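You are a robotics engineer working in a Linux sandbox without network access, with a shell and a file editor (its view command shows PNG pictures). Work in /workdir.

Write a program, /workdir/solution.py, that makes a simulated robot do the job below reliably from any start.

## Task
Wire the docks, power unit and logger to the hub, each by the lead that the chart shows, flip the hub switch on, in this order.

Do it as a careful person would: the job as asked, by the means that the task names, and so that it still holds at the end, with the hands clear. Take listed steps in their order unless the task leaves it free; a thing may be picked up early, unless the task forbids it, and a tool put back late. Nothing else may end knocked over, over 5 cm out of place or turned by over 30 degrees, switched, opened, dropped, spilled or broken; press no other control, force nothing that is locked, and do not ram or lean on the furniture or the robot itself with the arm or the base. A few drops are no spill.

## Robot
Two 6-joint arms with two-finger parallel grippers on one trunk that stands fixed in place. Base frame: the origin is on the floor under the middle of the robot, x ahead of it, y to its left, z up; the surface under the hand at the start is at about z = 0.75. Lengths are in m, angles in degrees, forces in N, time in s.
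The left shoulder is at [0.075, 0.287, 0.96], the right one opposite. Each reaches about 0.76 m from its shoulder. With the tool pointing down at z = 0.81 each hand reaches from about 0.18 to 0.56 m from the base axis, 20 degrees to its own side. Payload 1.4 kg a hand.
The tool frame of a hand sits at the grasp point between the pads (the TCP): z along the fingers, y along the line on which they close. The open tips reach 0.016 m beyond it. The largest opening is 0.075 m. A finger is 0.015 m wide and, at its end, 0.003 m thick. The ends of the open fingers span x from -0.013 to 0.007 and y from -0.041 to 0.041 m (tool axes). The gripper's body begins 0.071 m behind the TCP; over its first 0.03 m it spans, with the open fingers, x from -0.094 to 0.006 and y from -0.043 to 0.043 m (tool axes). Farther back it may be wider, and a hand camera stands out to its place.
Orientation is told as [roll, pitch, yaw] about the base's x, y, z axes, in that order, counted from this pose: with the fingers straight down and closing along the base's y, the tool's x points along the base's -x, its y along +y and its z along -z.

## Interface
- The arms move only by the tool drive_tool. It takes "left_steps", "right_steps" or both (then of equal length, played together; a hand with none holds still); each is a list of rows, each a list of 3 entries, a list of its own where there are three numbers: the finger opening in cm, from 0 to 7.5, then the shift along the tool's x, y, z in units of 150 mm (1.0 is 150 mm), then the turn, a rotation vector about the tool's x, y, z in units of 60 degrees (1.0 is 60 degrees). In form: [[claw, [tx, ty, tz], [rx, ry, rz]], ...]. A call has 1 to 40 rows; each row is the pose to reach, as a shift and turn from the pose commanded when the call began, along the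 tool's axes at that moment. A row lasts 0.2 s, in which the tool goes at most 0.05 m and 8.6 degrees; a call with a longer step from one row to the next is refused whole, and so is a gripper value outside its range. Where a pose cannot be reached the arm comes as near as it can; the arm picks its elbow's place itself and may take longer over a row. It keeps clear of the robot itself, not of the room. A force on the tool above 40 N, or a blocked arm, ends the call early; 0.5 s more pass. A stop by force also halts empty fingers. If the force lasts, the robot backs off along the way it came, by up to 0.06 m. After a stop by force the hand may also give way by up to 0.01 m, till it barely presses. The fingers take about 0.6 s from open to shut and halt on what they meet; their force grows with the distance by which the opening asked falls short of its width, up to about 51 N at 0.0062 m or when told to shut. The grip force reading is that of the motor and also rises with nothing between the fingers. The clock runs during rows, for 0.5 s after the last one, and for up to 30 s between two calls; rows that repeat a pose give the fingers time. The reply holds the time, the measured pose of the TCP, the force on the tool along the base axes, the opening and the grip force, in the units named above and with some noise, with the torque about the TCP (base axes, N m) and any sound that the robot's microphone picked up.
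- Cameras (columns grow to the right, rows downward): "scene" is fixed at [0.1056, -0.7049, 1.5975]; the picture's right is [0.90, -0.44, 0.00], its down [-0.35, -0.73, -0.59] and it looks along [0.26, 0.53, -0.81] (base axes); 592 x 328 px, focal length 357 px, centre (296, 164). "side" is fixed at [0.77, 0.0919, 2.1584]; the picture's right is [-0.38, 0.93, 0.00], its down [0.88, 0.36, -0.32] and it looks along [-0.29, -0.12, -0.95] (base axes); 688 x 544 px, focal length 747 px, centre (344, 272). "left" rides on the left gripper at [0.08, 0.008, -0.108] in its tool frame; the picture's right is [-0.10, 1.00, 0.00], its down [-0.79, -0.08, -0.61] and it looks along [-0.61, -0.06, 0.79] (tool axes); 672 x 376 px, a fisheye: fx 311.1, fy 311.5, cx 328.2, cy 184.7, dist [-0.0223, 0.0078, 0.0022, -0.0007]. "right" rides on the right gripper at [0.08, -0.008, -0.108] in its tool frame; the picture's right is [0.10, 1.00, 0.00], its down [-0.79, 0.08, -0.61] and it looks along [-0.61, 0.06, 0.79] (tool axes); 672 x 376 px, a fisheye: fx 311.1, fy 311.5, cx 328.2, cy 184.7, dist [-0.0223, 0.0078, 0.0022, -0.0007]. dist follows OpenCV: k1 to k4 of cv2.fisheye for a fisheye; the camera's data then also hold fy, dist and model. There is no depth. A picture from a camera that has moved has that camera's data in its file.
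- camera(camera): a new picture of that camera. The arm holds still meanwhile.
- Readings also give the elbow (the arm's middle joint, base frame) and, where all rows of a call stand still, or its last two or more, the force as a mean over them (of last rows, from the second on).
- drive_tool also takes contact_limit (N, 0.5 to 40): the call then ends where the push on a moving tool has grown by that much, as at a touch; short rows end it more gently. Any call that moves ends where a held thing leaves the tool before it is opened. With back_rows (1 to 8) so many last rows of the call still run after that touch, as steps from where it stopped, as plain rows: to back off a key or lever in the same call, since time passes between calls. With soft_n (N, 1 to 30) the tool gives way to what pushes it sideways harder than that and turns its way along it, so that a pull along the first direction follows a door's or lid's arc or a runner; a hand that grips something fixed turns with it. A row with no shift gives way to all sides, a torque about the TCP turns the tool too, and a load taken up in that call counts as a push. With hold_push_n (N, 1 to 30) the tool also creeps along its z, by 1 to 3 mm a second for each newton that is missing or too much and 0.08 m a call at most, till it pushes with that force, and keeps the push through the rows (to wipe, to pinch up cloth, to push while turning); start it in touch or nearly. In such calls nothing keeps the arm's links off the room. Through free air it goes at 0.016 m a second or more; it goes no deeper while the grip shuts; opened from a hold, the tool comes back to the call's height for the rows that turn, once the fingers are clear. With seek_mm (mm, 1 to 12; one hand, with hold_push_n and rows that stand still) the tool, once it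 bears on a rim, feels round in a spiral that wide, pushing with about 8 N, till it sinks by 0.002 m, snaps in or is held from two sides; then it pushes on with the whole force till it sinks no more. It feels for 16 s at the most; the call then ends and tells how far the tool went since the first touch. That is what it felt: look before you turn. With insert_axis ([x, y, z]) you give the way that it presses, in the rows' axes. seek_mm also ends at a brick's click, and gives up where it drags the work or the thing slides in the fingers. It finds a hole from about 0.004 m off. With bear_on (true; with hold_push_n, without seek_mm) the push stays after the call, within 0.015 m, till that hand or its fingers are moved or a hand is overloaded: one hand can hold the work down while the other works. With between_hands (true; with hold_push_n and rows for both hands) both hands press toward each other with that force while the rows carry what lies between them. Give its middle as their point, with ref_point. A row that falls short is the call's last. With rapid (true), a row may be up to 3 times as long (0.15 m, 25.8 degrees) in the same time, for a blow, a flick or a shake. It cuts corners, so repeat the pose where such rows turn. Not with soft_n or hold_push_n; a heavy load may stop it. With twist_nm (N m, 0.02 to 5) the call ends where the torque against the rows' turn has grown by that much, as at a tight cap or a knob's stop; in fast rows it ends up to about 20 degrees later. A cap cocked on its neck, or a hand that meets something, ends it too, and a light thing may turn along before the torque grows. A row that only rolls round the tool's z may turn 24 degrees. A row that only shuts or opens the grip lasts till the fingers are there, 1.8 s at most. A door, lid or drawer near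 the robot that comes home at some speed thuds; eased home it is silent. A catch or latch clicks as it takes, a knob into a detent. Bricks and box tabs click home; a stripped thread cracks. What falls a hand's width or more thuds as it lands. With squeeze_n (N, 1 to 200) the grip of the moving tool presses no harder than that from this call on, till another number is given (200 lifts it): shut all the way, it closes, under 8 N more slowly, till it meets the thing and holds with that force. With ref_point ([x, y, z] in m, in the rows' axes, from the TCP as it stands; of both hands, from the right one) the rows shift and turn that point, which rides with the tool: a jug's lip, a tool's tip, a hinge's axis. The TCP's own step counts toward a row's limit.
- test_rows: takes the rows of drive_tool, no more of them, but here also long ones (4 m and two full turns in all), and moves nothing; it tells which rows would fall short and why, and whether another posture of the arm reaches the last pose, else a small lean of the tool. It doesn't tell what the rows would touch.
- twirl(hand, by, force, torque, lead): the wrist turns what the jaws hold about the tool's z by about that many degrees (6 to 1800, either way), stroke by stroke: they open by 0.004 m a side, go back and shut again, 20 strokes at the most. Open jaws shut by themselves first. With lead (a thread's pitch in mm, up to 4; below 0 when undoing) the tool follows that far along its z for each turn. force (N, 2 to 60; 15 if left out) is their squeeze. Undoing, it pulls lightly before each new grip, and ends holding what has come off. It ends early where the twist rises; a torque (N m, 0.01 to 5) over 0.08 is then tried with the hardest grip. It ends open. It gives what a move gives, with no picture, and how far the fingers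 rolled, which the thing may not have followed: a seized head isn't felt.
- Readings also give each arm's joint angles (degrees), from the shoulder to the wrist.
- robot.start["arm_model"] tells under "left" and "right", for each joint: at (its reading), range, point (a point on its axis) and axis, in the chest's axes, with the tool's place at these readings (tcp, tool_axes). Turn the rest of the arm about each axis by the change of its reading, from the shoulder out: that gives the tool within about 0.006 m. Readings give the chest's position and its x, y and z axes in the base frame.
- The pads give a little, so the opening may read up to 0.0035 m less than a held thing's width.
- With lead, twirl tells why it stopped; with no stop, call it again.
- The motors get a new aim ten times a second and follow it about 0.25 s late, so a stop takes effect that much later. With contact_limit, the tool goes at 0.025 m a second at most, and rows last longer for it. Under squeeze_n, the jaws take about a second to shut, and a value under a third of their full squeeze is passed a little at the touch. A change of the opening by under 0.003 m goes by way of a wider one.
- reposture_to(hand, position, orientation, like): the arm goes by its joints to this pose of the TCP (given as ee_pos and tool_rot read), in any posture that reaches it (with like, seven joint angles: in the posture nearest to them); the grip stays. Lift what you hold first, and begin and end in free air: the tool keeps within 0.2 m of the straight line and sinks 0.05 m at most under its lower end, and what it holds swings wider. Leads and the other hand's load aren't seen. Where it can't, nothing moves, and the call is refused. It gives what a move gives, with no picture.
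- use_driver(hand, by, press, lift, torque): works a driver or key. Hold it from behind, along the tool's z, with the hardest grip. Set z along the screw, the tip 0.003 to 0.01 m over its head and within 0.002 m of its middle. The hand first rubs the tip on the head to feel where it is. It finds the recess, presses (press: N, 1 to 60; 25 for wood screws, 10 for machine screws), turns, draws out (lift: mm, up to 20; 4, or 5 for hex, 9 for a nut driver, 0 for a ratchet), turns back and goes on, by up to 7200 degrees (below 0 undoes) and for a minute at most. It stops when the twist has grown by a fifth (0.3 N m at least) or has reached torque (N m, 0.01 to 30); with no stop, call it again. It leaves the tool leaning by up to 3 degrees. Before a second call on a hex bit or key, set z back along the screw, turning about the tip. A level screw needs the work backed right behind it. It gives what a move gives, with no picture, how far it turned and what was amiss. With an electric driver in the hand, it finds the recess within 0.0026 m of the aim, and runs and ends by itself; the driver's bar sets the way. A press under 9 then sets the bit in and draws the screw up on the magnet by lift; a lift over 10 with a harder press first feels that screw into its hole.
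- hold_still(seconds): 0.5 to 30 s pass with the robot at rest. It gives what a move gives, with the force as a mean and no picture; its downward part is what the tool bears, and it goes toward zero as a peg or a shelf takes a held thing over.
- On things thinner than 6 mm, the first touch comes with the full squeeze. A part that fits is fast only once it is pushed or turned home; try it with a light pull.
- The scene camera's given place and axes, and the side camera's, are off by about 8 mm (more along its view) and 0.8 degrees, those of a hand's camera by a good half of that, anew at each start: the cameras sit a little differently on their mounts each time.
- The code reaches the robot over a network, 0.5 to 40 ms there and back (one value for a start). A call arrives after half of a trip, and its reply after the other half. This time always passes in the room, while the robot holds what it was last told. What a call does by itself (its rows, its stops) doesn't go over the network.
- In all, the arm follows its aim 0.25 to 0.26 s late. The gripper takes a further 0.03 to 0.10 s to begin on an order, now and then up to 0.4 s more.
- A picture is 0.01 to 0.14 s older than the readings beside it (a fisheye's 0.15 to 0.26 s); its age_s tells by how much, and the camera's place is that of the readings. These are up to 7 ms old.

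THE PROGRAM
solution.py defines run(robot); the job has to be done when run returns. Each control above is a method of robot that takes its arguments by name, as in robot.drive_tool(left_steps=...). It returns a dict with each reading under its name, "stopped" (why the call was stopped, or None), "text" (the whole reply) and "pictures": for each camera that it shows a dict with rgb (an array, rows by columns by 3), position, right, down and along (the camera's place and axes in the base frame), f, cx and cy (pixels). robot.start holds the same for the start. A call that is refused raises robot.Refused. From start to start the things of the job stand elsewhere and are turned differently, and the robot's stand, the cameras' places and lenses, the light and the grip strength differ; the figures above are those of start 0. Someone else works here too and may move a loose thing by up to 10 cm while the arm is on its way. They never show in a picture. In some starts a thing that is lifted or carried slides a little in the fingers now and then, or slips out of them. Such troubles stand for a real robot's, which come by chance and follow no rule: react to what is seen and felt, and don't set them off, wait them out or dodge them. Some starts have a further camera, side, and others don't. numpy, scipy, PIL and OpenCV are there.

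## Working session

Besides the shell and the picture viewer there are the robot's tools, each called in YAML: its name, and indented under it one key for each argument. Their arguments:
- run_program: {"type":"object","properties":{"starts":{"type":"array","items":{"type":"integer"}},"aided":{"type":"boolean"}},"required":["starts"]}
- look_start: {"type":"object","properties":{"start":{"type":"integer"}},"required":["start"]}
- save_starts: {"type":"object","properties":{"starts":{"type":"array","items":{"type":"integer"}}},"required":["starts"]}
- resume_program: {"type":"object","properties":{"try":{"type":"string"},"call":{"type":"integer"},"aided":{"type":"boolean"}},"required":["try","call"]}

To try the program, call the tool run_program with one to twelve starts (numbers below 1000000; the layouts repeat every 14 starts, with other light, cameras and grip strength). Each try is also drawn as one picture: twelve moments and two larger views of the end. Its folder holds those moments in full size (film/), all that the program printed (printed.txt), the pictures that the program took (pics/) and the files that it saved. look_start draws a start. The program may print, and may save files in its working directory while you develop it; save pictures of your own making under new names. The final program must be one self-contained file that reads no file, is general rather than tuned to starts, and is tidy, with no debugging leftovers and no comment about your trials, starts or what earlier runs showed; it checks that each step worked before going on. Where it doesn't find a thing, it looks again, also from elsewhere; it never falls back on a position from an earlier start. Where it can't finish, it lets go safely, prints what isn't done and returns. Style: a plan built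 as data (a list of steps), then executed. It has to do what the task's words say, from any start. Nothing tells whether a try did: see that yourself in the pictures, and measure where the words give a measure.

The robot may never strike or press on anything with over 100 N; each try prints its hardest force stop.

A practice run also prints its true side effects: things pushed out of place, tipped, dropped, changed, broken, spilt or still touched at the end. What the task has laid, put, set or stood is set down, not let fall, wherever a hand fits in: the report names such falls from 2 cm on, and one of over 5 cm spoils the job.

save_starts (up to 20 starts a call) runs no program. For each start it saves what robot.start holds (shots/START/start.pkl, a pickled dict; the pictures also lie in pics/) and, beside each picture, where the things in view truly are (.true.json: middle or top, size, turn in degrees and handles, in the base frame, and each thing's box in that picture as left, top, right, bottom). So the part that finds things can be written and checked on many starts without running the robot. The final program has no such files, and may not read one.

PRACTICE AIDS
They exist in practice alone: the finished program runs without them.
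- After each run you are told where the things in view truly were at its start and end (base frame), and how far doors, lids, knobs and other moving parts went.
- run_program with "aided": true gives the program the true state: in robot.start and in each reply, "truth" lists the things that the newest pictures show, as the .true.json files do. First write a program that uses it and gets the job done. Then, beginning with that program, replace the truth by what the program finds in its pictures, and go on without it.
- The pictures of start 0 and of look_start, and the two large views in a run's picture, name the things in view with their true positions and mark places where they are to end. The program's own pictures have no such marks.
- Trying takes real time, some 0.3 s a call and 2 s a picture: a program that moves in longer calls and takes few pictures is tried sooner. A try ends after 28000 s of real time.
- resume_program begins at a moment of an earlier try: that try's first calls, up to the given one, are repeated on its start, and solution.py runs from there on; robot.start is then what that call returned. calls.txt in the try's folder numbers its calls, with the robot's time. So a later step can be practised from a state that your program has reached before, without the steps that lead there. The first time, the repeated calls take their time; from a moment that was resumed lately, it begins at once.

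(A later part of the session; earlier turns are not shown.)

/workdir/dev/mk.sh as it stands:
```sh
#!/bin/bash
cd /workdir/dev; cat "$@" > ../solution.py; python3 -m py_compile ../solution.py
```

```bash
cd /workdir; ls; ls src bak dev; wc -l src/*.py; cp -r src bak/src_5; cat src/mk.sh; df -h /workdir | tail -1
```

```text
__pycache__
bak
dev
old
pics
runs
shots
solution.py
src
start0
view
bak:
src_0
src_1
src_2
src_3
src_4

dev:
_all.py
base.py
ch1.py
ch2.py
ch3.py
ch4.py
ds.py
e1.py
e2.py
e3.py
e4.py
e5.py
e6.py
e7.py
ed.py
fit.py
full.py
gl.py
hovers.pkl
kin.py
lib.py
m1.pkl
m1.py
m2.py
m3.py
mask_left.npy
mask_right.npy
mk.sh
mont.py
n.sh
ob.py
ortho.py
orthos.pkl
p1.py
p2.py
p3.py
pick.py
pk.py
pp.py
r1.pkl
r1.py
sh.py
sm.py
so.py
st1.py
st2.py
st3.py
state0.pkl
state1.pkl
state2.pkl
state3.pkl
state4.pkl
t.py
t1.py
t10.py
t11.py
t12.py
t13.pkl
t13.py
t14.py
t15.py
t2.py
t3.py
t4.py
t5.py
t6.py
t7.py
t8.py
t9.py
tips.pkl
u1.py
u2.py
u3.py
u4.py
u5.py
u6.py
u7.py
u8.py
u9.py
v1.py
v10.py
v2.py
v3.py
v4.py
v5.py
v6.py
v7.py
v8.py
v9.py
w1.py
white.pkl
wv.py
x1.py
x2.py
x3.py
x4.py
xc.py
y1.py
y2.py
y3.py
y4.py
y5.py
y6.py
y7.py
z1.py
z10.py
z2.py
z3.py
z4.py
z5.py
z6.py
z7.py
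z8.py
z9.py
zoom.py

src:
a_geom.py
b_picture.py
c_bench.py
d_plug.py
dbg.py
e_arm.py
f_plan.py
g_job.py
mk.sh
   208 src/a_geom.py
   118 src/b_picture.py
   153 src/c_bench.py
   210 src/d_plug.py
    98 src/dbg.py
   498 src/e_arm.py
   324 src/f_plan.py
   679 src/g_job.py
  2288 total
#!/bin/bash
# mk.sh 'args of develop'
cd /workdir/src; (cat [a-z]_*.py dbg.py; echo "def run(robot):"; echo "    ${2:-pass}"; echo "    develop(robot,$1)") > ../solution.py; python3 -m py_compile ../solution.py
/dev/vda        252G   14G   68G  17% /
```

```bash
cd /workdir; cat src/g_job.py
```

```text
# ---------------------------------------------------------------- the job

LEARNING_POSES = [(-0.09, 0.06, 0.18, 0, 12), (-0.04, 0.12, 0.13, -20, 10), (-0.05, 0.1, 0.1, 0, 30),
                  (-0.03, 0.05, 0.09, -40, 35), (0, 0.1, 0.1, -70, 25), (-0.02, 0.05, 0.1, 20, 35),
                  (-0.12, 0.05, 0.12, -10, 15)]
FLEX = 0.00035  # how far the arm yields unseen for each newton that it presses with
SWEEPS = [None, None, X, Y, -X]  # for each try at a socket: the way along which the tip first pushes leads aside
PAD_GIVE = 0.001
LEAST_FILL = {**dict.fromkeys(DOCK_Y, 0.2), "black": 0.5, "white": -0.45}
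LEAST_SHARPNESS = 0.41


def from_above(sights):
    return -6 * sights[:, 2]


def pinched(plug, pose, gap):
    """Where the pads bring a plug that was at this pose in the hand, and which of its axes they close along."""
    near_metal = (pose.inv() @ PAD)[2] > -0.01  # there a gap that fits the wrong side means that only the metal is held
    misfit = np.abs(gap + PAD_GIVE - plug.size) + (np.abs(pose.R[1, :2]) < 0.45) * (1 if near_metal else 0.0003)
    if misfit.min() > 0.0018:
        raise Trouble(f"the fingers are {1000 * gap:.1f} mm apart, which does not fit the plug")
    side, along = misfit.argmin(), unit(pose.z * [1, 0, 1])
    across = np.copysign(1, pose.R[1, side]) * Y
    return Pose.from_axes(pose @ MIDDLE * [1, 0, 1] + BODY / 2 * along, np.cross(across, along) if side else across, along), side


class Job:
    """The steps of the plan.

    ends lists the plugs that belong into sockets so far. seated holds, for each socket that is done,
    its load and the plug's pose.
    """

    def __init__(self, robot):
        self.rig, self.planner = Rig(robot), None
        self.arms, self.ends, self.seated, self.arches = self.rig.arms, [], {}, {}

    @property
    def holder(self):
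        return next((arm for arm in self.arms.values() if arm.load), None)

    def calibrate(self):
        """Lets each hand find the devices from many sides, which tells where the hand truly is."""
        for arm in self.arms.values():
            arm.rest()
        for hand, arm in self.arms.items():
            side, pictures = SIDE[hand], []
            arm.model.terms[18:21] = arm.other.model.terms[18:21]
            for x, y, z, yaw, lean in LEARNING_POSES:
                arm.travel(Pose([x, side * y, z], tool_axes(side * yaw, lean)))
                pictures.append(arm.look())
                note(hand, pictures[-1].quality, tw(pictures[-1].pose.minus(pictures[-1].guess)))  #D
            for y in (0.05, 0.3):
                arm.travel(arm.viewpoint(np.array([-0.16, side * y, 0]), 0.3, from_above, alone=True)[1])
                pictures.append(arm.look())
            if len(arm.model.sightings) < 4:
                raise Trouble(f"the {hand} camera did not find the devices")
            arm.model.learn_tips(pictures, arm.gap)
            note(hand, len(arm.model.sightings), mm(arm.model.terms[:3]), np.degrees(arm.model.terms[3:12]).round(1), mm(arm.model.terms[18:21]))  #D
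            arm.opening = 0.025
            arm.rest()
        self.planner = Planner(self.rig)

    def look_at(self, target, distance, liking):
        options = [(*arm.viewpoint(target, distance, liking, alone=True), arm) for arm in self.arms.values()]
        _, tool, arm = min(options, key=lambda option: option[0] + 0.5 * option[2].resting)
        if tool is None:
            raise Trouble("no hand can get a view of that place")
        arm.other.rest()
        arm.travel(tool)
        return arm.look()

    def find(self, load, leniency):
        """Looks for the loose plug, first where it is expected; returns its pose and pictures of it."""
        places = [spot for spot in SURVEY if not load.fast or norm(spot - load.far) < CORD + 0.05]
        for spot in [load.spot, *sorted(places, key=lambda spot: norm(spot - load.spot))]:
            above = self.look_at(spot, 0.3, from_above)
            found = search_plugs(load.plug, load.colour, [above], load.may_lie_at, 4)
            note('search', load.colour, mm(spot), above.quality, [(round(s), mm(p @ MIDDLE).round().tolist()) for s, p in found])  #D
            for score, guess in found[:2]:
                if score > (8 if load.colour == "white" else 20) and load.may_lie_at(guess @ MIDDLE):
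                    pose, pictures = self.inspect(load, guess, above, leniency)
                    if pictures:
                        return pose, [above, *pictures]
                    load.strike(guess @ MIDDLE, 2)
                    load.strike(pose @ MIDDLE, 3)
        load.strikes = NOWHERE
        raise Lost(f"the {load.colour} lead's {load.plug.name} plug was not found")

    def trace(self, load, pose, pictures):
        """Notes the course of a lead that stands in a socket and has its loose plug at this pose."""
        if load.fast:
            self.rig.lead = trace_lead(slack_lead(pose @ CORD_END, -pose.z, load.far, Z), load.colour, pictures)[3:]

    def inspect(self, load, pose, above, leniency):
        """Takes a close look at what may be the plug. Returns its pose, and two pictures if it is."""
        ray, pictures = unit(pose @ MIDDLE - above.pose.p), [above]
        kinds = (USB_A, USB_C) if load.colour in DOCK_Y and not load.fast else (load.plug,)
        least_fill = LEAST_FILL[load.colour] - 3 * leniency
        pose = pose.shifted(ray * max((pose @ MIDDLE)[2] - 0.015, 0) / max(-ray[2], 0.3))
        self.trace(load, pose, pictures)

        def framed(picture):
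            return picture.sees(picture.project(pose @ (1.3 * load.plug.corners)), norm(pose.p - picture.pose.p)).mean() > 0.9

        def aslant(sights):
            apart = sum(np.minimum(degrees_between(sights, pose.p - picture.pose.p), 40) / 12 for picture in pictures)
            steep = np.minimum(-sights[:, 2], 0.65 if pictures else 1)
            return apart + 5 * steep - 1.5 * np.abs(sights @ pose.z) - np.maximum(sights[:, 1], 0)

        def along_ray(spots):
            return load.may_lie_at(spots) & (norm(np.cross(spots - above.pose.p, ray)) < 0.025)

        for _ in range(3):
            pictures = [picture for picture in pictures if framed(picture)][-1:]
            pictures.append(self.look_at(pose @ MIDDLE, 0.2, aslant))
            starts = [pose] + [pose for _, pose in search_plugs(load.plug, load.colour, pictures, along_ray, 1)]
            views = [View(picture, load.colour, starts[-1] @ MIDDLE) for picture in pictures]
            fits = [(*fit_resting(plug, views, starts), plug) for plug in kinds]
            pose, _, plug = max(fits, key=lambda fit: fit[1])
            fill, sharpness = np.transpose([view.agreement(plug, pose) for view in views])
            note('inspect', plug.name, desc(pose), [round(f[1]) for f in fits], np.round([fill, sharpness], 2).T.tolist(), pictures[-1].quality)  #D
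            show('inspect', views, plug, pose, starts[-1])  #D
            if not load.may_lie_at(pose @ MIDDLE):
                break
            if framed(pictures[-1]) and (fill[-1] < least_fill or sharpness[-1] < LEAST_SHARPNESS - leniency):
                break
            if sum(map(framed, pictures)) == 2 and fill[0] > least_fill - 0.4 and sharpness[0] > LEAST_SHARPNESS - 0.07 - leniency:
                return pose, pictures if plug is load.plug else None
        return pose, None

    def pick(self, load, leniency):
        plug = load.plug
        pose, pictures = self.find(load, leniency)
        load.twist, load.far = 0.0, load.far if load.fast else None
        load.follow(pose)
        load.socket = max(load.sockets, key=lambda socket: norm(SOCKETS[socket] - load.far))
        self.trace(load, pose, pictures)
        move = self.planner.plan(load, pose, pictures=pictures[1:])
        if not move:
            raise Lost(f"the {load.colour} plug lies where no hand can take it")
        arm, grip = move["arm"], pose.inv() @ move["tool"]
        arm.other.rest()
        arm.opening = move["width"] + move["play"]
        arm.travel(above_table(move["tool"], arm.opening).backed(STAND_OFF))
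        arm.failures.append((arm.model.joints(move["tool"]), 25))
        load.strike(pose @ MIDDLE, 1)
        views = [View(picture, load.colour, pose @ MIDDLE, slack=slack)
                 for picture, slack in zip([*pictures[1:], arm.look()], (0.0015, 0.001, 0.0003))]
        pose = fit_plug(plug, views, pose, [0.0015, 0.0015, 0.0015, 4, 4, 8], resting(plug))[0]
        fill, sharpness = views[-1].agreement(plug, pose)
        note('pregrasp', desc(pose), np.round([fill, sharpness], 2), 'grip slant', degrees_between(grip.z, Z).round(), mm(grip @ PAD), mm(arm.opening), 'roll', np.degrees(np.arcsin((pose @ grip).y[2])).round())  #D
        show('pregrasp', views, plug, pose, pose)  #D
        if fill < LEAST_FILL[load.colour] - 0.5 or sharpness < LEAST_SHARPNESS - 0.1 - leniency:
            raise Trouble(f"the {load.colour} plug is no longer where it was")
        wide, tool = (above_table(pose @ grip, opening) for opening in (arm.opening, move["width"] + SNUG))
        arm.settle(wide.backed(0.015), 0.0015, tries=3)
        arm.settle(wide.backed(0.004), 0.0015, 0.5, tries=1)
        if norm(wide.p - tool.p) > 0.0008:
            arm.drive([arm.model.joints(wide) + arm.sag])
            arm.grip(move["width"] + SNUG)
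        if (tool @ FINGERTIP)[2] < 0.008:
            arm.drive([arm.pressing(tool.backed(-0.002), FINGERTIP, -force * Z) + arm.sag for force in (0, 1, 2)])
        else:
            arm.settle(tool, shake=0.5, tries=1)
        note('at grasp', tw(arm.pose.minus(tool)))  #D
        gap = arm.grip(0)
        note('gap', mm(gap))  #D
        load.pose, arm.load = pinched(plug, tool.inv() @ pose, gap)[0], load
        load.doubt, load.suspect, load.moves, load.strikes = 2.2, False, 0, load.strikes[:-1]
        arm.failures.pop()
        arm.slide(tool.backed(STAND_OFF))

    def fit_in_hand(self, arm, views, may_turn):
        """The plug's pose in the hand. It seldom slides and hardly ever turns, so these need strong evidence."""
        load, fits = arm.load, []
        guess, side = pinched(load.plug, load.pose, arm.gap)
        cases = [(guess, 0.001 * load.doubt, 1.6 * load.doubt, 0), (guess, 0.0045, 3, 12)]
        cases += [(guess, 0.005, 18, 18), (guess, 0.005, 18, 18), (guess @ END_FOR_END, 0.003, 12, 30)] * may_turn
        for start, slide, turn, handicap in cases:
            loose = np.arange(3) != side
            pose, score = fit_plug(load.plug, views, start, np.concatenate([np.where(loose, slide, 0.0004), np.where(loose, 1.5, turn)]))
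            fits.append((score - handicap * (len(views) / 2) ** 0.5, pose))
        pose = max(fits, key=lambda fit: fit[0])[1]
        agreement = np.array([view.agreement(load.plug, pose) for view in views[-2:]])  #D
        note('measure', arm.hand, mm(arm.gap), mm(pose @ MIDDLE - load.pose @ MIDDLE), np.degrees(pose.minus(load.pose)[3:]).round(1), 'slant', degrees_between(pose.z, Z).round(), [round(f[0]) for f in fits], agreement.round(2).tolist(), [v.picture.quality for v in views[-2:]])  #D
        show('measure', views[-2:], load.plug, pose, guess)  #D
        return pose

    def measure(self, arm, sights=None):
        """Finds how the plug sits in the hand, by both hands' cameras, and returns their pictures.

        sights is given where the other hand watches from the side. Only then can a turn be told,
        and a great change is looked at from a second side before it is believed.
        """
        load, views = arm.load, []
        while True:
            pictures = [arm.look(), arm.other.look()]
            views += [View(picture, load.colour, load.pose @ MIDDLE, pictures[0].tool, slack, in_hand=True)
                      for picture, slack in zip(pictures, (0.0003, 0.0013))]
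            pose = self.fit_in_hand(arm, views, may_turn=sights is not None)
            if sights is None or len(views) > 2 or pose.angle_to(load.pose) < 10 and norm(pose.p - load.pose.p) < 0.005:
                load.pose, load.doubt = pose, 1
                return pictures
            self.watch(arm, sights)

    def locate(self, load, pictures, slacks):
        """Where the plug in hand is on the bench, by the pictures that measured it."""
        pose = pictures[0].tool @ load.pose
        views = [View(picture, load.colour, pose @ MIDDLE, slack=slack, in_hand=True) for picture, slack in zip(pictures, slacks)]
        return fit_plug(load.plug, views, pose, [0.0012, 0.0012, 0.0012, 1, 1, 1])[0]

    def hand_over(self, giver, step):
        load, taker, grips = giver.load, giver.other, step["grips"]
        plug, width = load.plug, float(grip_gap(load.plug, grips[0]))
        tool = step["place"] @ load.pose.inv()
        if giver.nearness(giver.model.joints(tool)) > 1 + giver.nearness(giver.model.joints(tool), alone=True):
            taker.rest()
        giver.travel(tool)
        taker.opening = width + PLAY
        taker.travel((giver.pose @ load.pose @ grips[step["station"]]).backed(STAND_OFF))
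        pictures = self.measure(giver)
        pose, load.suspect = self.locate(load, pictures, (0.001, 0.0001)), True
        costs = squeeze(hands_apart(plug, load.pose.inv(), grips)) + step["onward"]
        note('handover', costs.round(1), step['station'])  #D
        if not costs.min() < step["onward"][step["station"]] + 12:
            raise Trouble("there is no room on the plug for the other hand")
        grip = grips[costs.argmin()]
        tool = taker.pose @ pictures[1].tool.inv() @ pose @ grip
        taker.failures.append((taker.model.joints(tool), 25))
        taker.settle(tool.backed(0.025), 0.0012, tries=3)
        taker.settle(tool, 0.001, 0.5, tries=2)
        glance(self.rig, 'meet')  #D
        taken = pinched(plug, grip.inv(), taker.grip(0))[0]
        note('taken', mm(taker.gap), tw(taker.pose.minus(tool)))  #D
        taker.failures.pop()
        leaving = giver.pose.backed(STAND_OFF)
        load.pose, load.doubt, load.suspect = taken, 1.7, False
        giver.load, taker.load = None, load
        giver.grip(giver.gap + PLAY)
        giver.slide(leaving)
        self.measure(taker)
        giver.back_off()

    def in_plain_view(self, colour, points, sights):
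        """For each line of sight, the share of the points that are not hidden and have nothing of this colour behind them."""
        alike = self.rig.boxes[[colour in paints for paints in self.rig.paints]]
        return 1 - np.mean([hidden(point - 0.012 * sights, point - sights, self.rig.boxes)
                            | hidden(point + 0.015 * sights, point + sights, alike) for point in points], 0)

    def watch(self, arm, sights):
        """Lets the other hand look from the side at the plug in this one, along a new line of sight that is added to sights."""
        load, watcher = arm.load, arm.other
        points = arm.pose @ load.pose @ np.outer([0.01, -0.002, -0.014], Z)
        leads = np.vstack([self.rig.lead[3:], self.rig.cords])

        def sideways(lines):
< truncated lines 259-377 >
...le(f"no hand can take the plug in the socket {socket}")
        grip = grips[np.unravel_index(costs[arm].argmin(), costs[arm].shape)]
        tool = seat @ grip
        note('unplug', socket, arm.hand, round(costs[arm].min(), 1))  #D
        arm.other.rest()
        arm.opening = float(grip_gap(load.plug, grip)) + PLAY
        arm.travel(tool.backed(STAND_OFF))
        arm.failures.append((arm.model.joints(tool), 25))
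        show('take', [View(arm.look(), load.colour, seat.p)], load.plug, seat, seat)  #D
        arm.look()
        arm.settle(tool.backed(0.025), 0.0012, tries=3)
        arm.settle(tool, 0.001, 0.5, tries=2)
        note('gap in socket', mm(arm.grip(0)))  #D
        if arm.grip(0) < 0.002:
            self.release(arm)
            return None
        pinched(load.plug, grip.inv(), arm.gap)
        arm.failures.pop()
        return arm

    def unplug(self, socket):
        """Takes a plug out of its socket again, and returns it as a load."""
        (seated, seat), arm, pops = self.seated[socket], self.take_seated(socket), self.rig.pops
        load = Load(self.rig, seated.colour, seated.plug, [socket])
        if arm:
            tool = arm.model.tool(arm.aim_q - arm.sag)
            arm.drive([arm.pressing(tool.shifted(height * Z), PAD, force * Z) + arm.sag
                       for height, force in ((0.001, 3), (0.003, 6), (0.006, 8), (0.012, 8), (0.025, 6), (0.04, 0))])
            glance(self.rig, 'unplugged')  #D
            if self.rig.pops == pops and arm.gap < 0.002:
                raise Trouble(f"the fingers slid off the plug in the socket {socket}")
            self.rig.pops = max(self.rig.pops - 1, pops)
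        self.forget(socket)
        load.spot, load.far, load.handled = seat.p * [1, 1, 0], seated.far, True
        if arm:
            load.pose, arm.load = pinched(load.plug, tool.inv() @ seat, arm.gap)[0], load
            self.lay_out(arm)
        return load

    def lay_out(self, arm):
        """Lifts the lead until it hangs, so that its far end comes down in the open, well away from the socket."""
        load, socket = arm.load, SOCKETS[arm.load.socket]
        aside = np.sqrt(0.24 ** 2 - (socket[0] + 0.14) ** 2)
        far = min((np.array([-0.14, socket[1] + side * aside, 0]) for side in (1, -1)),
                  key=lambda far: norm(far - load.far) + (abs(far[1]) > 0.33))
        turns = Rotation.random(4000, random_state=RANDOM).as_matrix()
        plugs = Pose(far + 0.3 * Z + 0.06 * turns[..., 2], turns)
        tools = plugs @ load.pose.inv()
        costs = (self.planner.hold_cost(arm, tools) + 3 * np.maximum(-plugs.z[:, 2], 0) + 2 * tools.z[:, 2]
                 - 2 * plugs.z @ unit(socket - far) + 0.005 * np.abs(arm.model.joints(tools) - arm.q).max(-1))
        note('lay out', mm(load.far), mm(far), round(costs.min(), 1), plugs.z[costs.argmin()].round(2))  #D
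        if np.isfinite(costs.min()):
            arm.other.rest()
            arm.travel(tools[costs.argmin()])
            self.rig.call("hold_still", seconds=1.5)
            glance(self.rig, 'hanging')  #D
            load.far, load.twist = far, 0.0

    def lay_down(self, arm):
        """Sets the plug down on the table in front of the hub."""
        load, count = arm.load, 3000
        tools = Pose(RANDOM.uniform([-0.17, -0.3, 0], [-0.09, 0.3, 0], (count, 3)),
                     tool_axes(RANDOM.uniform(-180, 180, count), RANDOM.uniform(-35, 50, count)))
        tools = above_table(tools.shifted((0.007 - (tools @ load.pose @ load.plug.corners)[..., 2].min(1))[:, None] * Z), arm.gap + PLAY)
        plugs = tools @ load.pose
        costs = (self.planner.hold_cost_near(arm, tools, arm.gap + PLAY) + load.strain(plugs.shifted(0.04 * Z))
                 + 3 * np.abs(plugs.z[:, 2]) + 2 * dot(plugs.z, unit(load.far - plugs.p)) + 5 * norm(tools.p - arm.pose.p))
        tool = tools[costs.argmin()]
        note('lay down', desc(plugs[costs.argmin()]), round(costs.min(), 1))  #D
        if not np.isfinite(costs.min()):
            raise Trouble(f"there is no place to set the {load.colour} plug down")
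        arm.other.rest()
        arm.travel(tool.backed(STAND_OFF))
        arm.slide(tool)
        arm.load = None
        arm.grip(arm.gap + PLAY)
        arm.slide(tool.backed(STAND_OFF))

    def get_clear(self):
        """After trouble: opens the empty hands, and takes both away from what they are near."""
        for arm in sorted(self.arms.values(), key=lambda arm: arm.load is not None):
            if arm.load and arm.grip(0) < 0.001:
                arm.load = None
            if not arm.load and arm.opening < arm.gap + 0.005:
                arm.grip(min(max(arm.gap + PLAY, 0.02), OPEN))
            ways = [arm.pose.backed(0.05), arm.pose.shifted(0.04 * Z), arm.pose.backed(0.02)][bool(arm.load):]
            for way in ways if arm.nearness(arm.q) > 3 else []:
                with suppress(Trouble):
                    if arm.model.room(way) > 1:
                        arm.slide(way)
                        break

    def empty_hands(self):
        """Sets down what a hand holds."""
        for _ in range(3):
            self.get_clear()
            with suppress(Trouble):
                return self.holder and self.lay_down(self.holder)

    def advance(self, arm, setbacks):
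        """Takes the plug in hand one move nearer to its socket. One that sits badly is set down, to be picked up anew."""
        load = arm.load
        fits = np.abs(arm.gap + PAD_GIVE - load.plug.size).min() < 0.0018 and load.moves < 9 and setbacks < 4
        load.moves += 1
        if fits and load.suspect:
            load.suspect, load.doubt, sights = False, 2, []
            self.watch(arm, sights)
            self.measure(arm, sights)
        move = fits and self.planner.plan(load, arm.pose @ load.pose, arm)
        if not move:
            self.lay_down(arm)
        elif move["passes"]:
            self.hand_over(arm, move["passes"][0])
        else:
            self.insert(arm, move["seat"])

    def plug_in(self, load, leniency):
        """Brings one end of a lead into its socket, trying again after trouble."""
        setbacks = picks = searches = 0
        while load.socket not in self.seated:
            if setbacks > 7 or not self.holder and (picks == 5 or searches > (not load.fast)):
                raise Trouble(f"the {load.colour} plug did not get into the socket {load.socket}")
            try:
                if self.holder:
                    self.advance(self.holder, setbacks)
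                    continue
                setbacks, picks = 0, picks + 1
                self.pick(load, leniency + 0.05 * searches)
                way = load.far - SOCKETS[load.socket]
                if not load.fast and (load.handled or norm(way) < 0.17 or way[0] > 0):
                    self.lay_out(self.holder)
                load.handled = True
            except Trouble as trouble:
                note('TROUBLE', trouble)  #D
                glance(self.rig, 'trouble')  #D
                self.get_clear()
                setbacks, searches = setbacks + 1, searches + isinstance(trouble, Lost)

    def sureness(self, socket):
        """How well a plug is seen in this socket: above zero it seems to be there."""
        (load, seat), seen, sharpness = self.seated[socket], [], []
        points = seat.p + np.array([[0.004], [0.014], [0.024]]) * Z

        def plainly(sights):
            stale = sum(np.exp(-(degrees_between(sights, sight) / 25) ** 2) for sight in seen)
            return 4 * self.in_plain_view(load.colour, points, sights) - 5 * np.maximum(-sights[:, 2] - 0.6, 0) - 3 * stale

        while len(seen) < 2 and not np.sum(sharpness) > 0.6:
            picture = self.look_at(points[1], 0.22, plainly)
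            seen.append(points[1] - picture.pose.p)
            view = View(picture, load.colour, points[1] + 0.02 * unit(-seen[-1]))
            sharpness.append(view.agreement(load.plug, seat)[1])
            note('seated?', socket, np.round(sharpness, 2), np.round(view.agreement(load.plug, seat)[0], 2))  #D
            show('sure', [view], load.plug, seat, seat)  #D
        return np.mean(sharpness) - (0.37 if load.colour == "white" else 0.45)

    def press_home(self, socket):
        """Grips the plug in this socket and presses it. Returns whether it had come out, or was loose."""
        arm = self.take_seated(socket)
        if not arm:
            self.forget(socket)
            return True
        tool = arm.model.tool(arm.aim_q - arm.sag)
        said = arm.drive([arm.pressing(tool.shifted(-0.00025 * force * Z), PAD, -force * Z) + arm.sag
                          for force in (3, 6, 10, 13, 13, 13)], pressing=True)
        self.release(arm)
        return "snap" in said

    def check_plugs(self):
        """Accounts for the plugs that were heard to come out, by trying those that look doubtful or were put in last."""
        sureness = {socket: self.sureness(socket) + 0.01 * age for age, socket in enumerate(reversed(self.seated)) if self.rig.pops}
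        for socket in sorted(sureness, key=sureness.get)[:self.rig.pops + 4]:
            try:
                if self.rig.pops and self.press_home(socket):
                    self.rig.pops -= 1
            except Trouble as trouble:
                note('TROUBLE', trouble)  #D
                self.get_clear()
                if sureness[socket] < -0.03:
                    self.forget(socket)
                    self.rig.pops -= 1
        self.rig.pops = 0

    def next_load(self, undone, failures):
        """The plug to see to next. After every other failure that is the lead's other one, even if it is in its socket."""
        ends = [end for end in undone if end[0] == undone[0][0]]
        colour, plug, _ = ends[failures % len(ends)]
        load = Load(self.rig, colour, plug, [socket for _, kind, socket in ends if kind is plug])
        for socket, (mate, seat) in self.seated.items():
            if mate.colour == colour and failures % 2:
                return self.unplug(socket)
            if mate.colour == colour:
                load.spot, load.far, load.fast = (SOCKETS[load.socket] if mate.fast else mate.far) * [1, 1, 0], seat @ CORD_END, True
        load.handled = failures > 0
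        return load

    def wire(self, colour, *ends):
        """Joins two sockets by a lead, and puts back any plug that comes out meanwhile."""
        self.ends += [(colour, plug, socket) for plug, socket in ends]
        failures = 0
        for _ in range(14):
            try:
                self.check_plugs()
                undone = [end for end in self.ends if end[2] not in self.seated]
                if not undone:
                    return
                note('-----', *[getattr(a, 'name', a) for a in undone[0]], failures > 0)  #D
                self.plug_in(self.next_load(undone, failures), 0.04 * (failures > 1))
                failures = 0
                for arm in self.arms.values():
                    arm.failures.clear()
                save_state(self)  #D
            except Trouble as trouble:
                note('STUCK', trouble)  #D
                failures += 1
                self.empty_hands()
                if self.holder:
                    break
        raise Trouble(f"the {colour} lead could not be wired")

    def find_knob(self):
        """The middle of the top of the switch's knob, as it is seen."""
        picture = self.look_at(KNOB_ON - KNOB_TRAVEL / 2, 0.2, lambda sights: 4 * sights @ [0.5, 0, -0.85])
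        spots = KNOB_ON + 0.001 * np.array([[x, y, 0] for x in range(-19, 7) for y in range(-4, 5)])
        inside = RANDOM.uniform([-0.0065, -0.007, -0.013], [0.0065, 0.007, 0], (400, 3))
        match = picture.sample(picture.project(spots[:, None] + inside), picture.likeness("orange")).mean(1)
        note('knob', mm(spots[match.argmax()]), match.max().round(2), picture.quality)  #D
        if match.max() < 0.4:
            raise Trouble("the switch was not seen")
        return spots[match.argmax()]

    def slide_knob(self, knob, force):
        """Takes the knob between two fingers and slides it to ON."""
        turns = tool_axes(RANDOM.uniform(-12, 12, 300), RANDOM.uniform(25, 50, 300))
        tools, opening = Pose(knob + 0.001 * Z - turns @ PAD, turns), KNOB[4] - KNOB[1] + 0.01
        costs = {arm: self.planner.hold_cost_near(arm, tools, opening) + np.abs(tools.y[:, 0]) * 20
                 + arm.crowding(arm.model.joints(tools.shifted(KNOB_TRAVEL))) for arm in self.arms.values()}
        arm = min(costs, key=lambda arm: costs[arm].min())
        tool = tools[costs[arm].argmin()]
        note('slide', arm.hand, costs[arm].min().round(1), tool.z.round(2))  #D
        if not np.isfinite(costs[arm].min()):
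            raise Trouble("no hand can get at the switch")
        arm.other.rest()
        arm.opening = opening
        arm.travel(tool.backed(STAND_OFF))
        arm.settle(tool.backed(0.02), 0.0015, tries=3)
        arm.settle(tool, 0.0015, 0.5, tries=2)
        if arm.grip(0) < 0.008:
            raise Trouble("the fingers missed the switch")
        arm.drive([arm.pressing(tool.shifted(share * (KNOB_ON - knob + 0.003) * X), PAD, share ** 0.5 * force * X) + arm.sag
                   for share in (0.1, 0.25, 0.4, 0.55, 0.7, 0.85, 1, 1)], pressing=True)
        note('slid', mm(arm.gap), tw(arm.pose.minus(tool)), arm.reading('force'))  #D
        glance(self.rig, 'switch')  #D
        self.release(arm)

    def switch_on(self):
        for slides, force in enumerate((5, 6, 8, 11, 14, None)):
            try:
                knob = self.find_knob()
                if knob[0] > KNOB_ON[0] - (0.0015 if slides < 2 else 0.0035):
                    return
                if force:
                    self.slide_knob(knob, force)
            except Trouble as trouble:
                note('TROUBLE', trouble)  #D
                self.get_clear()
        raise Trouble("the switch did not go to ON")

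    def withdraw(self):
        """Takes both hands, empty, out of the way."""
        self.empty_hands()
        for arm in [*self.arms.values()] * 3:
            with suppress(Trouble):
                arm.rest()

    def finish(self):
        """Ends with the hands clear and every plug still in."""
        for _ in range(3):
            self.withdraw()
            if not self.rig.pops:
                return
            self.wire("last")
        raise Trouble("a plug keeps coming out")


PLAN = [
    ("calibrate",),
    ("wire", "yellow", (USB_A, "2"), (USB_C, "yellow dock")),
    ("wire", "green", (USB_A, "3"), (USB_C, "green dock")),
    ("wire", "red", (USB_A, "1"), (USB_C, "red dock")),
    ("wire", "blue", (USB_A, "4"), (USB_C, "blue dock")),
    ("wire", "black", (BARREL, "POWER"), (BARREL, "power unit")),
    ("wire", "white", (USB_B, "DATA"), (USB_B, "logger")),
    ("switch_on",),
    ("finish",),
]


def run(robot):
    job = Job(robot)
    for step, *arguments in PLAN:
        getattr(job, step)(*arguments)
```

```bash
cd /workdir; sed -n 255,380p src/g_job.py; cat src/dbg.py
```

```text
        points = arm.pose @ load.pose @ np.outer([0.01, -0.002, -0.014], Z)
        leads = np.vstack([self.rig.lead[3:], self.rig.cords])

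        def sideways(lines):
            stale = sum(np.exp(-(degrees_between(lines, sight) / 25) ** 2) for sight in sights)
            crossed = np.exp(-(degrees_between(lines[:, None], points[1] - leads).min(1) / 12) ** 2)
            return (4 * np.minimum(np.abs(lines @ arm.pose.y), 0.8) - 6 * np.maximum(np.abs(lines[:, 2] + 0.42) - 0.15, 0)
                    + 3 * self.in_plain_view(load.colour, points, lines) - 2 * stale - crossed)

        cost, tool = watcher.viewpoint(points[0], 0.225, sideways, alone=False)
        note('watch', round(cost, 1), 'twist', round(load.twist), unit(points[0] - tool @ LENS).round(2), watcher.risk(watcher.model.joints(tool)).round(1))  #D
        if tool is None:
            raise Trouble("the other hand cannot get a view of the plug")
        watcher.travel(tool)
        sights.append(points[0] - tool @ LENS)
        glance(self.rig, 'hover')  #D

    def aim_at(self, arm, seat, sights):
        """Measures the plug against its socket. Returns the tool's pose with the tip at the mouth, and the tip in the tool's frame."""
        load = arm.load
        for _ in range(3):
            before, pictures = load.pose, self.measure(arm, sights)
            corners = pictures[0].tool @ load.pose @ load.plug.corners
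            slacks = [0.0002 if centre_on_mouth(picture, load.socket, corners) else slack
                      for picture, slack in zip(pictures, (0.0004, 0.0008))]
            carried = arm.pose.inv() @ self.locate(load, pictures, slacks)
            tool, tip = seat.backed(load.plug.tip[2]) @ carried.inv(), carried @ load.plug.tip
            note('aim', slacks, *[getattr(p, 'mouth', None) for p in pictures], 'refit', mm(arm.pose @ tip - pictures[0].tool @ load.pose @ load.plug.tip), 'off', mm(arm.pose @ tip - seat.p))  #D
            if before.angle_to(load.pose) < 6:
                break
            if self.planner.seating(arm, load.plug, seat, Pose.join([load.pose.inv()])) > 12:
                raise Trouble(f"the {load.colour} plug has turned in the fingers")
            arm.settle(tool.shifted(0.012 * Z), point=tip, tries=1)
        return tool, tip

    def insert(self, arm, seat):
        load, sights = arm.load, []
        tool = seat.backed(load.plug.tip[2]) @ load.pose.inv()
        descent = arm.model.joints(tool.shifted([0.05 * Z, 0 * Z]))
        if (arm.nearness(descent) - arm.nearness(descent, alone=True)).max() > 1:
            arm.other.rest()
        arm.travel(tool.shifted(0.045 * Z))
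        arm.settle(tool.shifted(0.012 * Z), tries=1)
        for attempt, sweep in enumerate(SWEEPS):
            if attempt % 2 == 0:
                self.watch(arm, sights)
            tool, tip = self.aim_at(arm, seat, sights)
            if sweep is not None:
                way = tool.shifted([0.012 * (Z - sweep), 0.002 * Z - 0.012 * sweep, 0.002 * Z + 0.012 * sweep])
                arm.drive(arm.model.joints(way) + arm.sag, 0.006)
            if self.press(arm, tool, tip):
                return self.let_go(arm, seat)
            arm.settle(tool.shifted(0.01 * Z), point=tip, tries=1)
        arm.failures.append((arm.q, 25))
        raise Trouble(f"the {load.colour} plug did not go into the socket {load.socket}")

    def press(self, arm, tool, tip):
        """Presses the plug's tip down from this pose, if need be feeling round for the socket. Returns whether it snapped in."""
        def pushing(depth, force, aside=0 * X):
            return arm.pressing(tool.shifted(0.004 * aside - depth * Z), tip, 1.5 * aside - force * Z) + arm.sag

        straight = [pushing(depth, force) for depth, force in ((0, 0), (0.002, 0), (0.003, 1), (0.004, 2))]
        radii = np.concatenate([np.linspace(0.3, 1.1, 17), [0.6, 0.3]])
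        spiral = about(Z, RANDOM.uniform(0, 360) + 51.0 * np.arange(len(radii))) @ X * radii[:, None]
        arm.settle(tool.shifted(0.003 * Z), 0.0007, point=tip)
        for way in (straight, [pushing(0.004, 2, aside) for aside in spiral]):
            said = arm.drive(way + [pushing(0.005, 4), pushing(0.006, 6)], pressing=True)
            note('press' if way is straight else 'wiggle', mm(arm.pose @ tip - tool @ tip), 'snap' in said, arm.reading('force'))  #D
            for force in (10, 14, 18, 22):
                sunk = tool @ tip - arm.pose @ tip
                if "snap" in said or "blocked" in said or sunk[2] < 0.0012 + FLEX * (force - 4) or norm(sunk[:2]) > 0.0065:
                    break
                said = arm.drive([pushing(arm.load.plug.tip[2], force)] * 2, pressing=True)
                note('home', force, mm(arm.pose @ tip - tool @ tip), 'snap' in said, arm.reading('force'))  #D
            if "snap" in said:
                return True
        show('missed', [View(a.look(), arm.load.colour, tool @ tip) for a in (arm, arm.other)], arm.load.plug, arm.pose @ arm.load.pose, tool)  #D
        arm.load.doubt, pops = 1.5, self.rig.pops
        arm.drive(straight[1::-1] + [pushing(-0.005, -2)])
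        self.rig.pops = pops  # a pop at this moment is that of the plug in hand
        return False

    def let_go(self, arm, seat):
        """Leaves the plug in its socket."""
        load = arm.load
        load.follow(seat)
        self.seated[load.socket], arm.load = (load, seat), None
        if load.fast:
            self.arches[load.colour], self.rig.lead = self.rig.lead[::2], NOWHERE
        self.note_obstacles()
        self.release(arm)
        glance(self.rig, 'done')  #D

    @staticmethod
    def release(arm):
        """Stops pressing, opens the fingers and draws them out."""
        arm.drive([arm.q + arm.sag] * 2)
        leaving = arm.pose.backed(0.04)
        arm.grip(arm.gap + 0.01)
        arm.slide(leaving)
        if arm.nearness(arm.model.joints(leaving.backed(0.1))) > 1:
            arm.other.rest()
        arm.back_off()

    def note_obstacles(self):
        rig, plugs = self.rig, self.seated.values()
        rig.boxes = np.vstack([FIXTURES] + [[*seat.p[:2] - load.plug.size / 2, 0, *seat.p[:2] + load.plug.size / 2, seat.p[2] - CORD_END[2]]
                                            for load, seat in plugs])
        rig.paints = FIXTURE_PAINT + [[load.colour] for load, _ in plugs]
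        rig.cords = np.vstack([NOWHERE, *self.arches.values()])

    def forget(self, socket):
        """Notes that this socket is empty again."""
        self.arches.pop(self.seated.pop(socket)[0].colour, None)
        self.note_obstacles()

    def take_seated(self, socket):
        """Grips the plug in this socket, in such a way that it can be pressed home. Returns the arm, or None if no plug is there."""
        (load, seat), grips = self.seated[socket], self.planner.grips
        costs = {arm: self.planner.seating(arm, load.plug, seat, grips) + weakness(load.plug, grips) for arm in self.arms.values()}
        arm = min(costs, key=lambda arm: costs[arm].min())
        if not np.isfinite(costs[arm].min()):
            raise Trouble(f"no hand can take the plug in the socket {socket}")
        grip = grips[np.unravel_index(costs[arm].argmin(), costs[arm].shape)]
        tool = seat @ grip
        note('unplug', socket, arm.hand, round(costs[arm].min(), 1))  #D
# ---- development aids
import pickle, os, time, glob, traceback
np.set_printoptions(precision=4,suppress=True,linewidth=250)
cv2.setNumThreads(1)
COUNT=[0]; T0=time.time(); GLANCE=[True]; SHOWS=[0]
_call=Rig.call
def _logged(self,name,**a):
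    r=_call(self,name,**a); COUNT[0]+=1
    if not isinstance(self.robot,Fake):
        with open('log.pkl','ab') as f: pickle.dump((COUNT[0],name,a,{k:v for k,v in r.items() if k!='pictures' or name=='camera'}),f)
        if name=='test_rows' and 'short' in r['text']: note('   test:',extra(r)[:160])
        if name!='camera' and name!='test_rows' and extra(r).strip(' |'): note('   robot:',extra(r)[:300])
    return r
Rig.call=_logged
class Fake:
    Refused=KeyError
    def __init__(s,start): s.start=pickle.load(open(f'/workdir/shots/{start}/start.pkl','rb')) if isinstance(start,int) else start
    def camera(s,camera): return s.next
def extra(r): return ' | '.join(l for l in r['text'].split('\n') if not l.startswith(('left_','right_','chest','clock','stops so far')) and 'joints allow' not in l)
def mm(v): return np.round(np.asarray(v,float)*1000,1)
def tw(v): return f'{mm(v[:3])}mm {np.round(np.degrees(v[3:]),1)}deg'
def desc(P): return f'{mm(P@MIDDLE)} yaw {np.degrees(np.arctan2(-P.z[0],P.z[1])):.1f} dip {-np.degrees(np.arcsin(P.z[2])):.1f} roll {np.degrees(np.arcsin(P.x[2])):.1f}'
def note(*a):
    with open('notes.txt','a') as f: print(f'[{COUNT[0]} {time.time()-T0:.0f}s]',*[str(x).replace('np.float64','').replace('np.float32','').replace('np.int64','') for x in a],file=f)
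def draw_plug(im,pic,cam,plug,pose,sc=1,off=(0,0),col=(0,255,255)):
    eye=pose.inv()@cam.p
    for (a,b,n1,n2),cr in zip(plug.edges,plug.crease):
        f1,f2=(eye-a)@n1>0,(eye-a)@n2>0
        if f1!=f2 or (f1 and cr):
            px=(pic.project(pose@np.array([a,b]),cam)-off+.5)*sc-.5
            cv2.line(im,*[tuple(np.rint(p*8).astype(int).tolist()) for p in px],col,1,cv2.LINE_AA,3)
def crop_plug(pic,cam,plug,pose,half=55,sc=2,raw=False):
    c=np.rint(pic.project(pose@MIDDLE,cam)).astype(int).clip(-50,750); off=c-half
    im=cv2.warpAffine(pic.rgb[...,::-1],np.float32([[sc,0,(-off[0]+.5)*sc-.5],[0,sc,(-off[1]+.5)*sc-.5]]),(2*half*sc,)*2,flags=cv2.INTER_CUBIC)
    if not raw: draw_plug(im,pic,cam,plug,pose,sc,off,(255,0,255))
    return im
_vinit=View.__init__
def _vi(self,picture,colour,place,origin=Pose(),slack=0.0007,in_hand=False):
    _vinit(self,picture,colour,place,origin,slack,in_hand); self.args=(colour,place,(np.array(origin.p),np.array(origin.R)),slack)
View.__init__=_vi
_pinit=Picture.__init__
def _pi(self,data): _pinit(self,data); self.data={k:v for k,v in data.items()}
Picture.__init__=_pi
def show(name,views,plug,pose,guess):
    os.makedirs('show',exist_ok=True); SHOWS[0]+=1; P=lambda p:(np.array(p.p),np.array(p.R))
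    pickle.dump(([(v.picture.data,P(v.picture.pose),v.picture.depth.astype(np.float16),v.picture.behind[v.args[0]],v.args) for v in views],plug.name,P(pose),P(guess)),open(f'show/{COUNT[0]:04d}_{SHOWS[0]:03d}_{name}.pkl','wb'))
    im=np.hstack([crop_plug(v.picture,v.camera,plug,pose) for v in views])
    cv2.putText(im,f'{COUNT[0]} {name}',(2,12),0,0.45,(255,255,255),1); cv2.imwrite(f'show/{COUNT[0]:04d}_{SHOWS[0]:03d}_{name}.png',im)
def glance(rig,name):
    if not GLANCE[0]: return
    os.makedirs('glance',exist_ok=True)
    im=rig.call('camera',camera='scene')['pictures']['scene']['rgb'][...,::-1].copy()
    cv2.putText(im,f'{COUNT[0]} {name}',(2,12),0,0.45,(0,255,255),1); cv2.imwrite(f'glance/{COUNT[0]:04d}_{name}.png',im)
def job_state(job):
    rig=job.rig; P=lambda p:(np.array(p.p),np.array(p.R))
    return dict(arms={h:(a.model.terms,a.model.covariance,[(q,*P(c),w) for q,c,w in a.model.sightings],P(a.model.mount),P(a.aim),a.opening,a.model.tips,a.resting) for h,a in rig.arms.items()},
        lead=rig.lead,arches=job.arches,readings={k:v for k,v in rig.readings.items() if k not in('pictures','truth')},
        seated={s:(l.colour,l.plug.name,l.far,P(seat),l.fast) for s,(l,seat) in job.seated.items()})
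def save_state(job):
    job.rig.call('hold_still',seconds=0.5); pickle.dump(job_state(job),open(f'state_{len(job.seated)}_{COUNT[0]}.pkl','wb'))
    if len(job.seated)>=UNTIL[0]: raise SystemExit
PLUGS={p.name:p for p in (USB_A,USB_B,USB_C,BARREL)}
UNTIL=[99]
def restore(job,name,planner=True):
    d=pickle.load(open(name,'rb')); rig=job.rig
    for h,(t,c,s,mount,aim,op,tips,resting) in d['arms'].items():
        a=rig.arms[h]; a.aim,a.opening,a.resting=Pose(*aim),op,resting
        m=a.model=Calibration(h,Pose(*mount)); m.terms,m.covariance,m.tips=t,c,tips
        m.sightings=[(q,Pose(cp,cR),w) for q,cp,cR,w in s]
    rig.readings.update(d['readings'])
    if planner: job.planner=Planner(rig)
    rig.lead,job.arches=d.get('lead',NOWHERE),d.get('arches',{})
    for s,(c,n,far,seat,*fast) in d['seated'].items():
        l=Load(rig,c,PLUGS[n],[s]); l.far=far; l.fast=bool(fast and fast[0]); job.seated[s]=l,Pose(*seat)
    job.note_obstacles()
def develop(robot,steps=range(99),resume=None,until=99):
    job=Job(robot); UNTIL[0]=until
    if resume:
        f=glob.glob(f'/workdir/runs/{resume[0]}/state_*_{resume[1]}.pkl')[0]; restore(job,f); COUNT[0]=resume[1]
    for k in steps:
        if k>=len(PLAN): break
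        step,*arguments=PLAN[k]; note('=====',k,step,*arguments[:1])
        try:
            getattr(job,step)(*arguments)
            if k==0: save_state(job)
        except SystemExit: break
        except Exception as e:
            note('FAILED',traceback.format_exc()[-1200:] if not isinstance(e,Trouble) else e); print('failed at',k,e); glance(job.rig,'failed'); job.rig.lead=NOWHERE
            job.ends=[e for e in job.ends if e[2] in job.seated]
            try: job.empty_hands()
            except Exception as e: note('FAILED again',e)
        if job.holder: break
    import resource; print('seated',len(job.seated),'calls',COUNT[0],'time',round(time.time()-T0),'cpu',round(time.process_time()),'MB',resource.getrusage(0).ru_maxrss//1024)
_jinit=Job.__init__
def _ji(self,robot):
    if 'left' not in robot.start.get('pictures',{}): robot.start['pictures']=Fake(0).start['pictures']
    _jinit(self,robot)
Job.__init__=_ji
```

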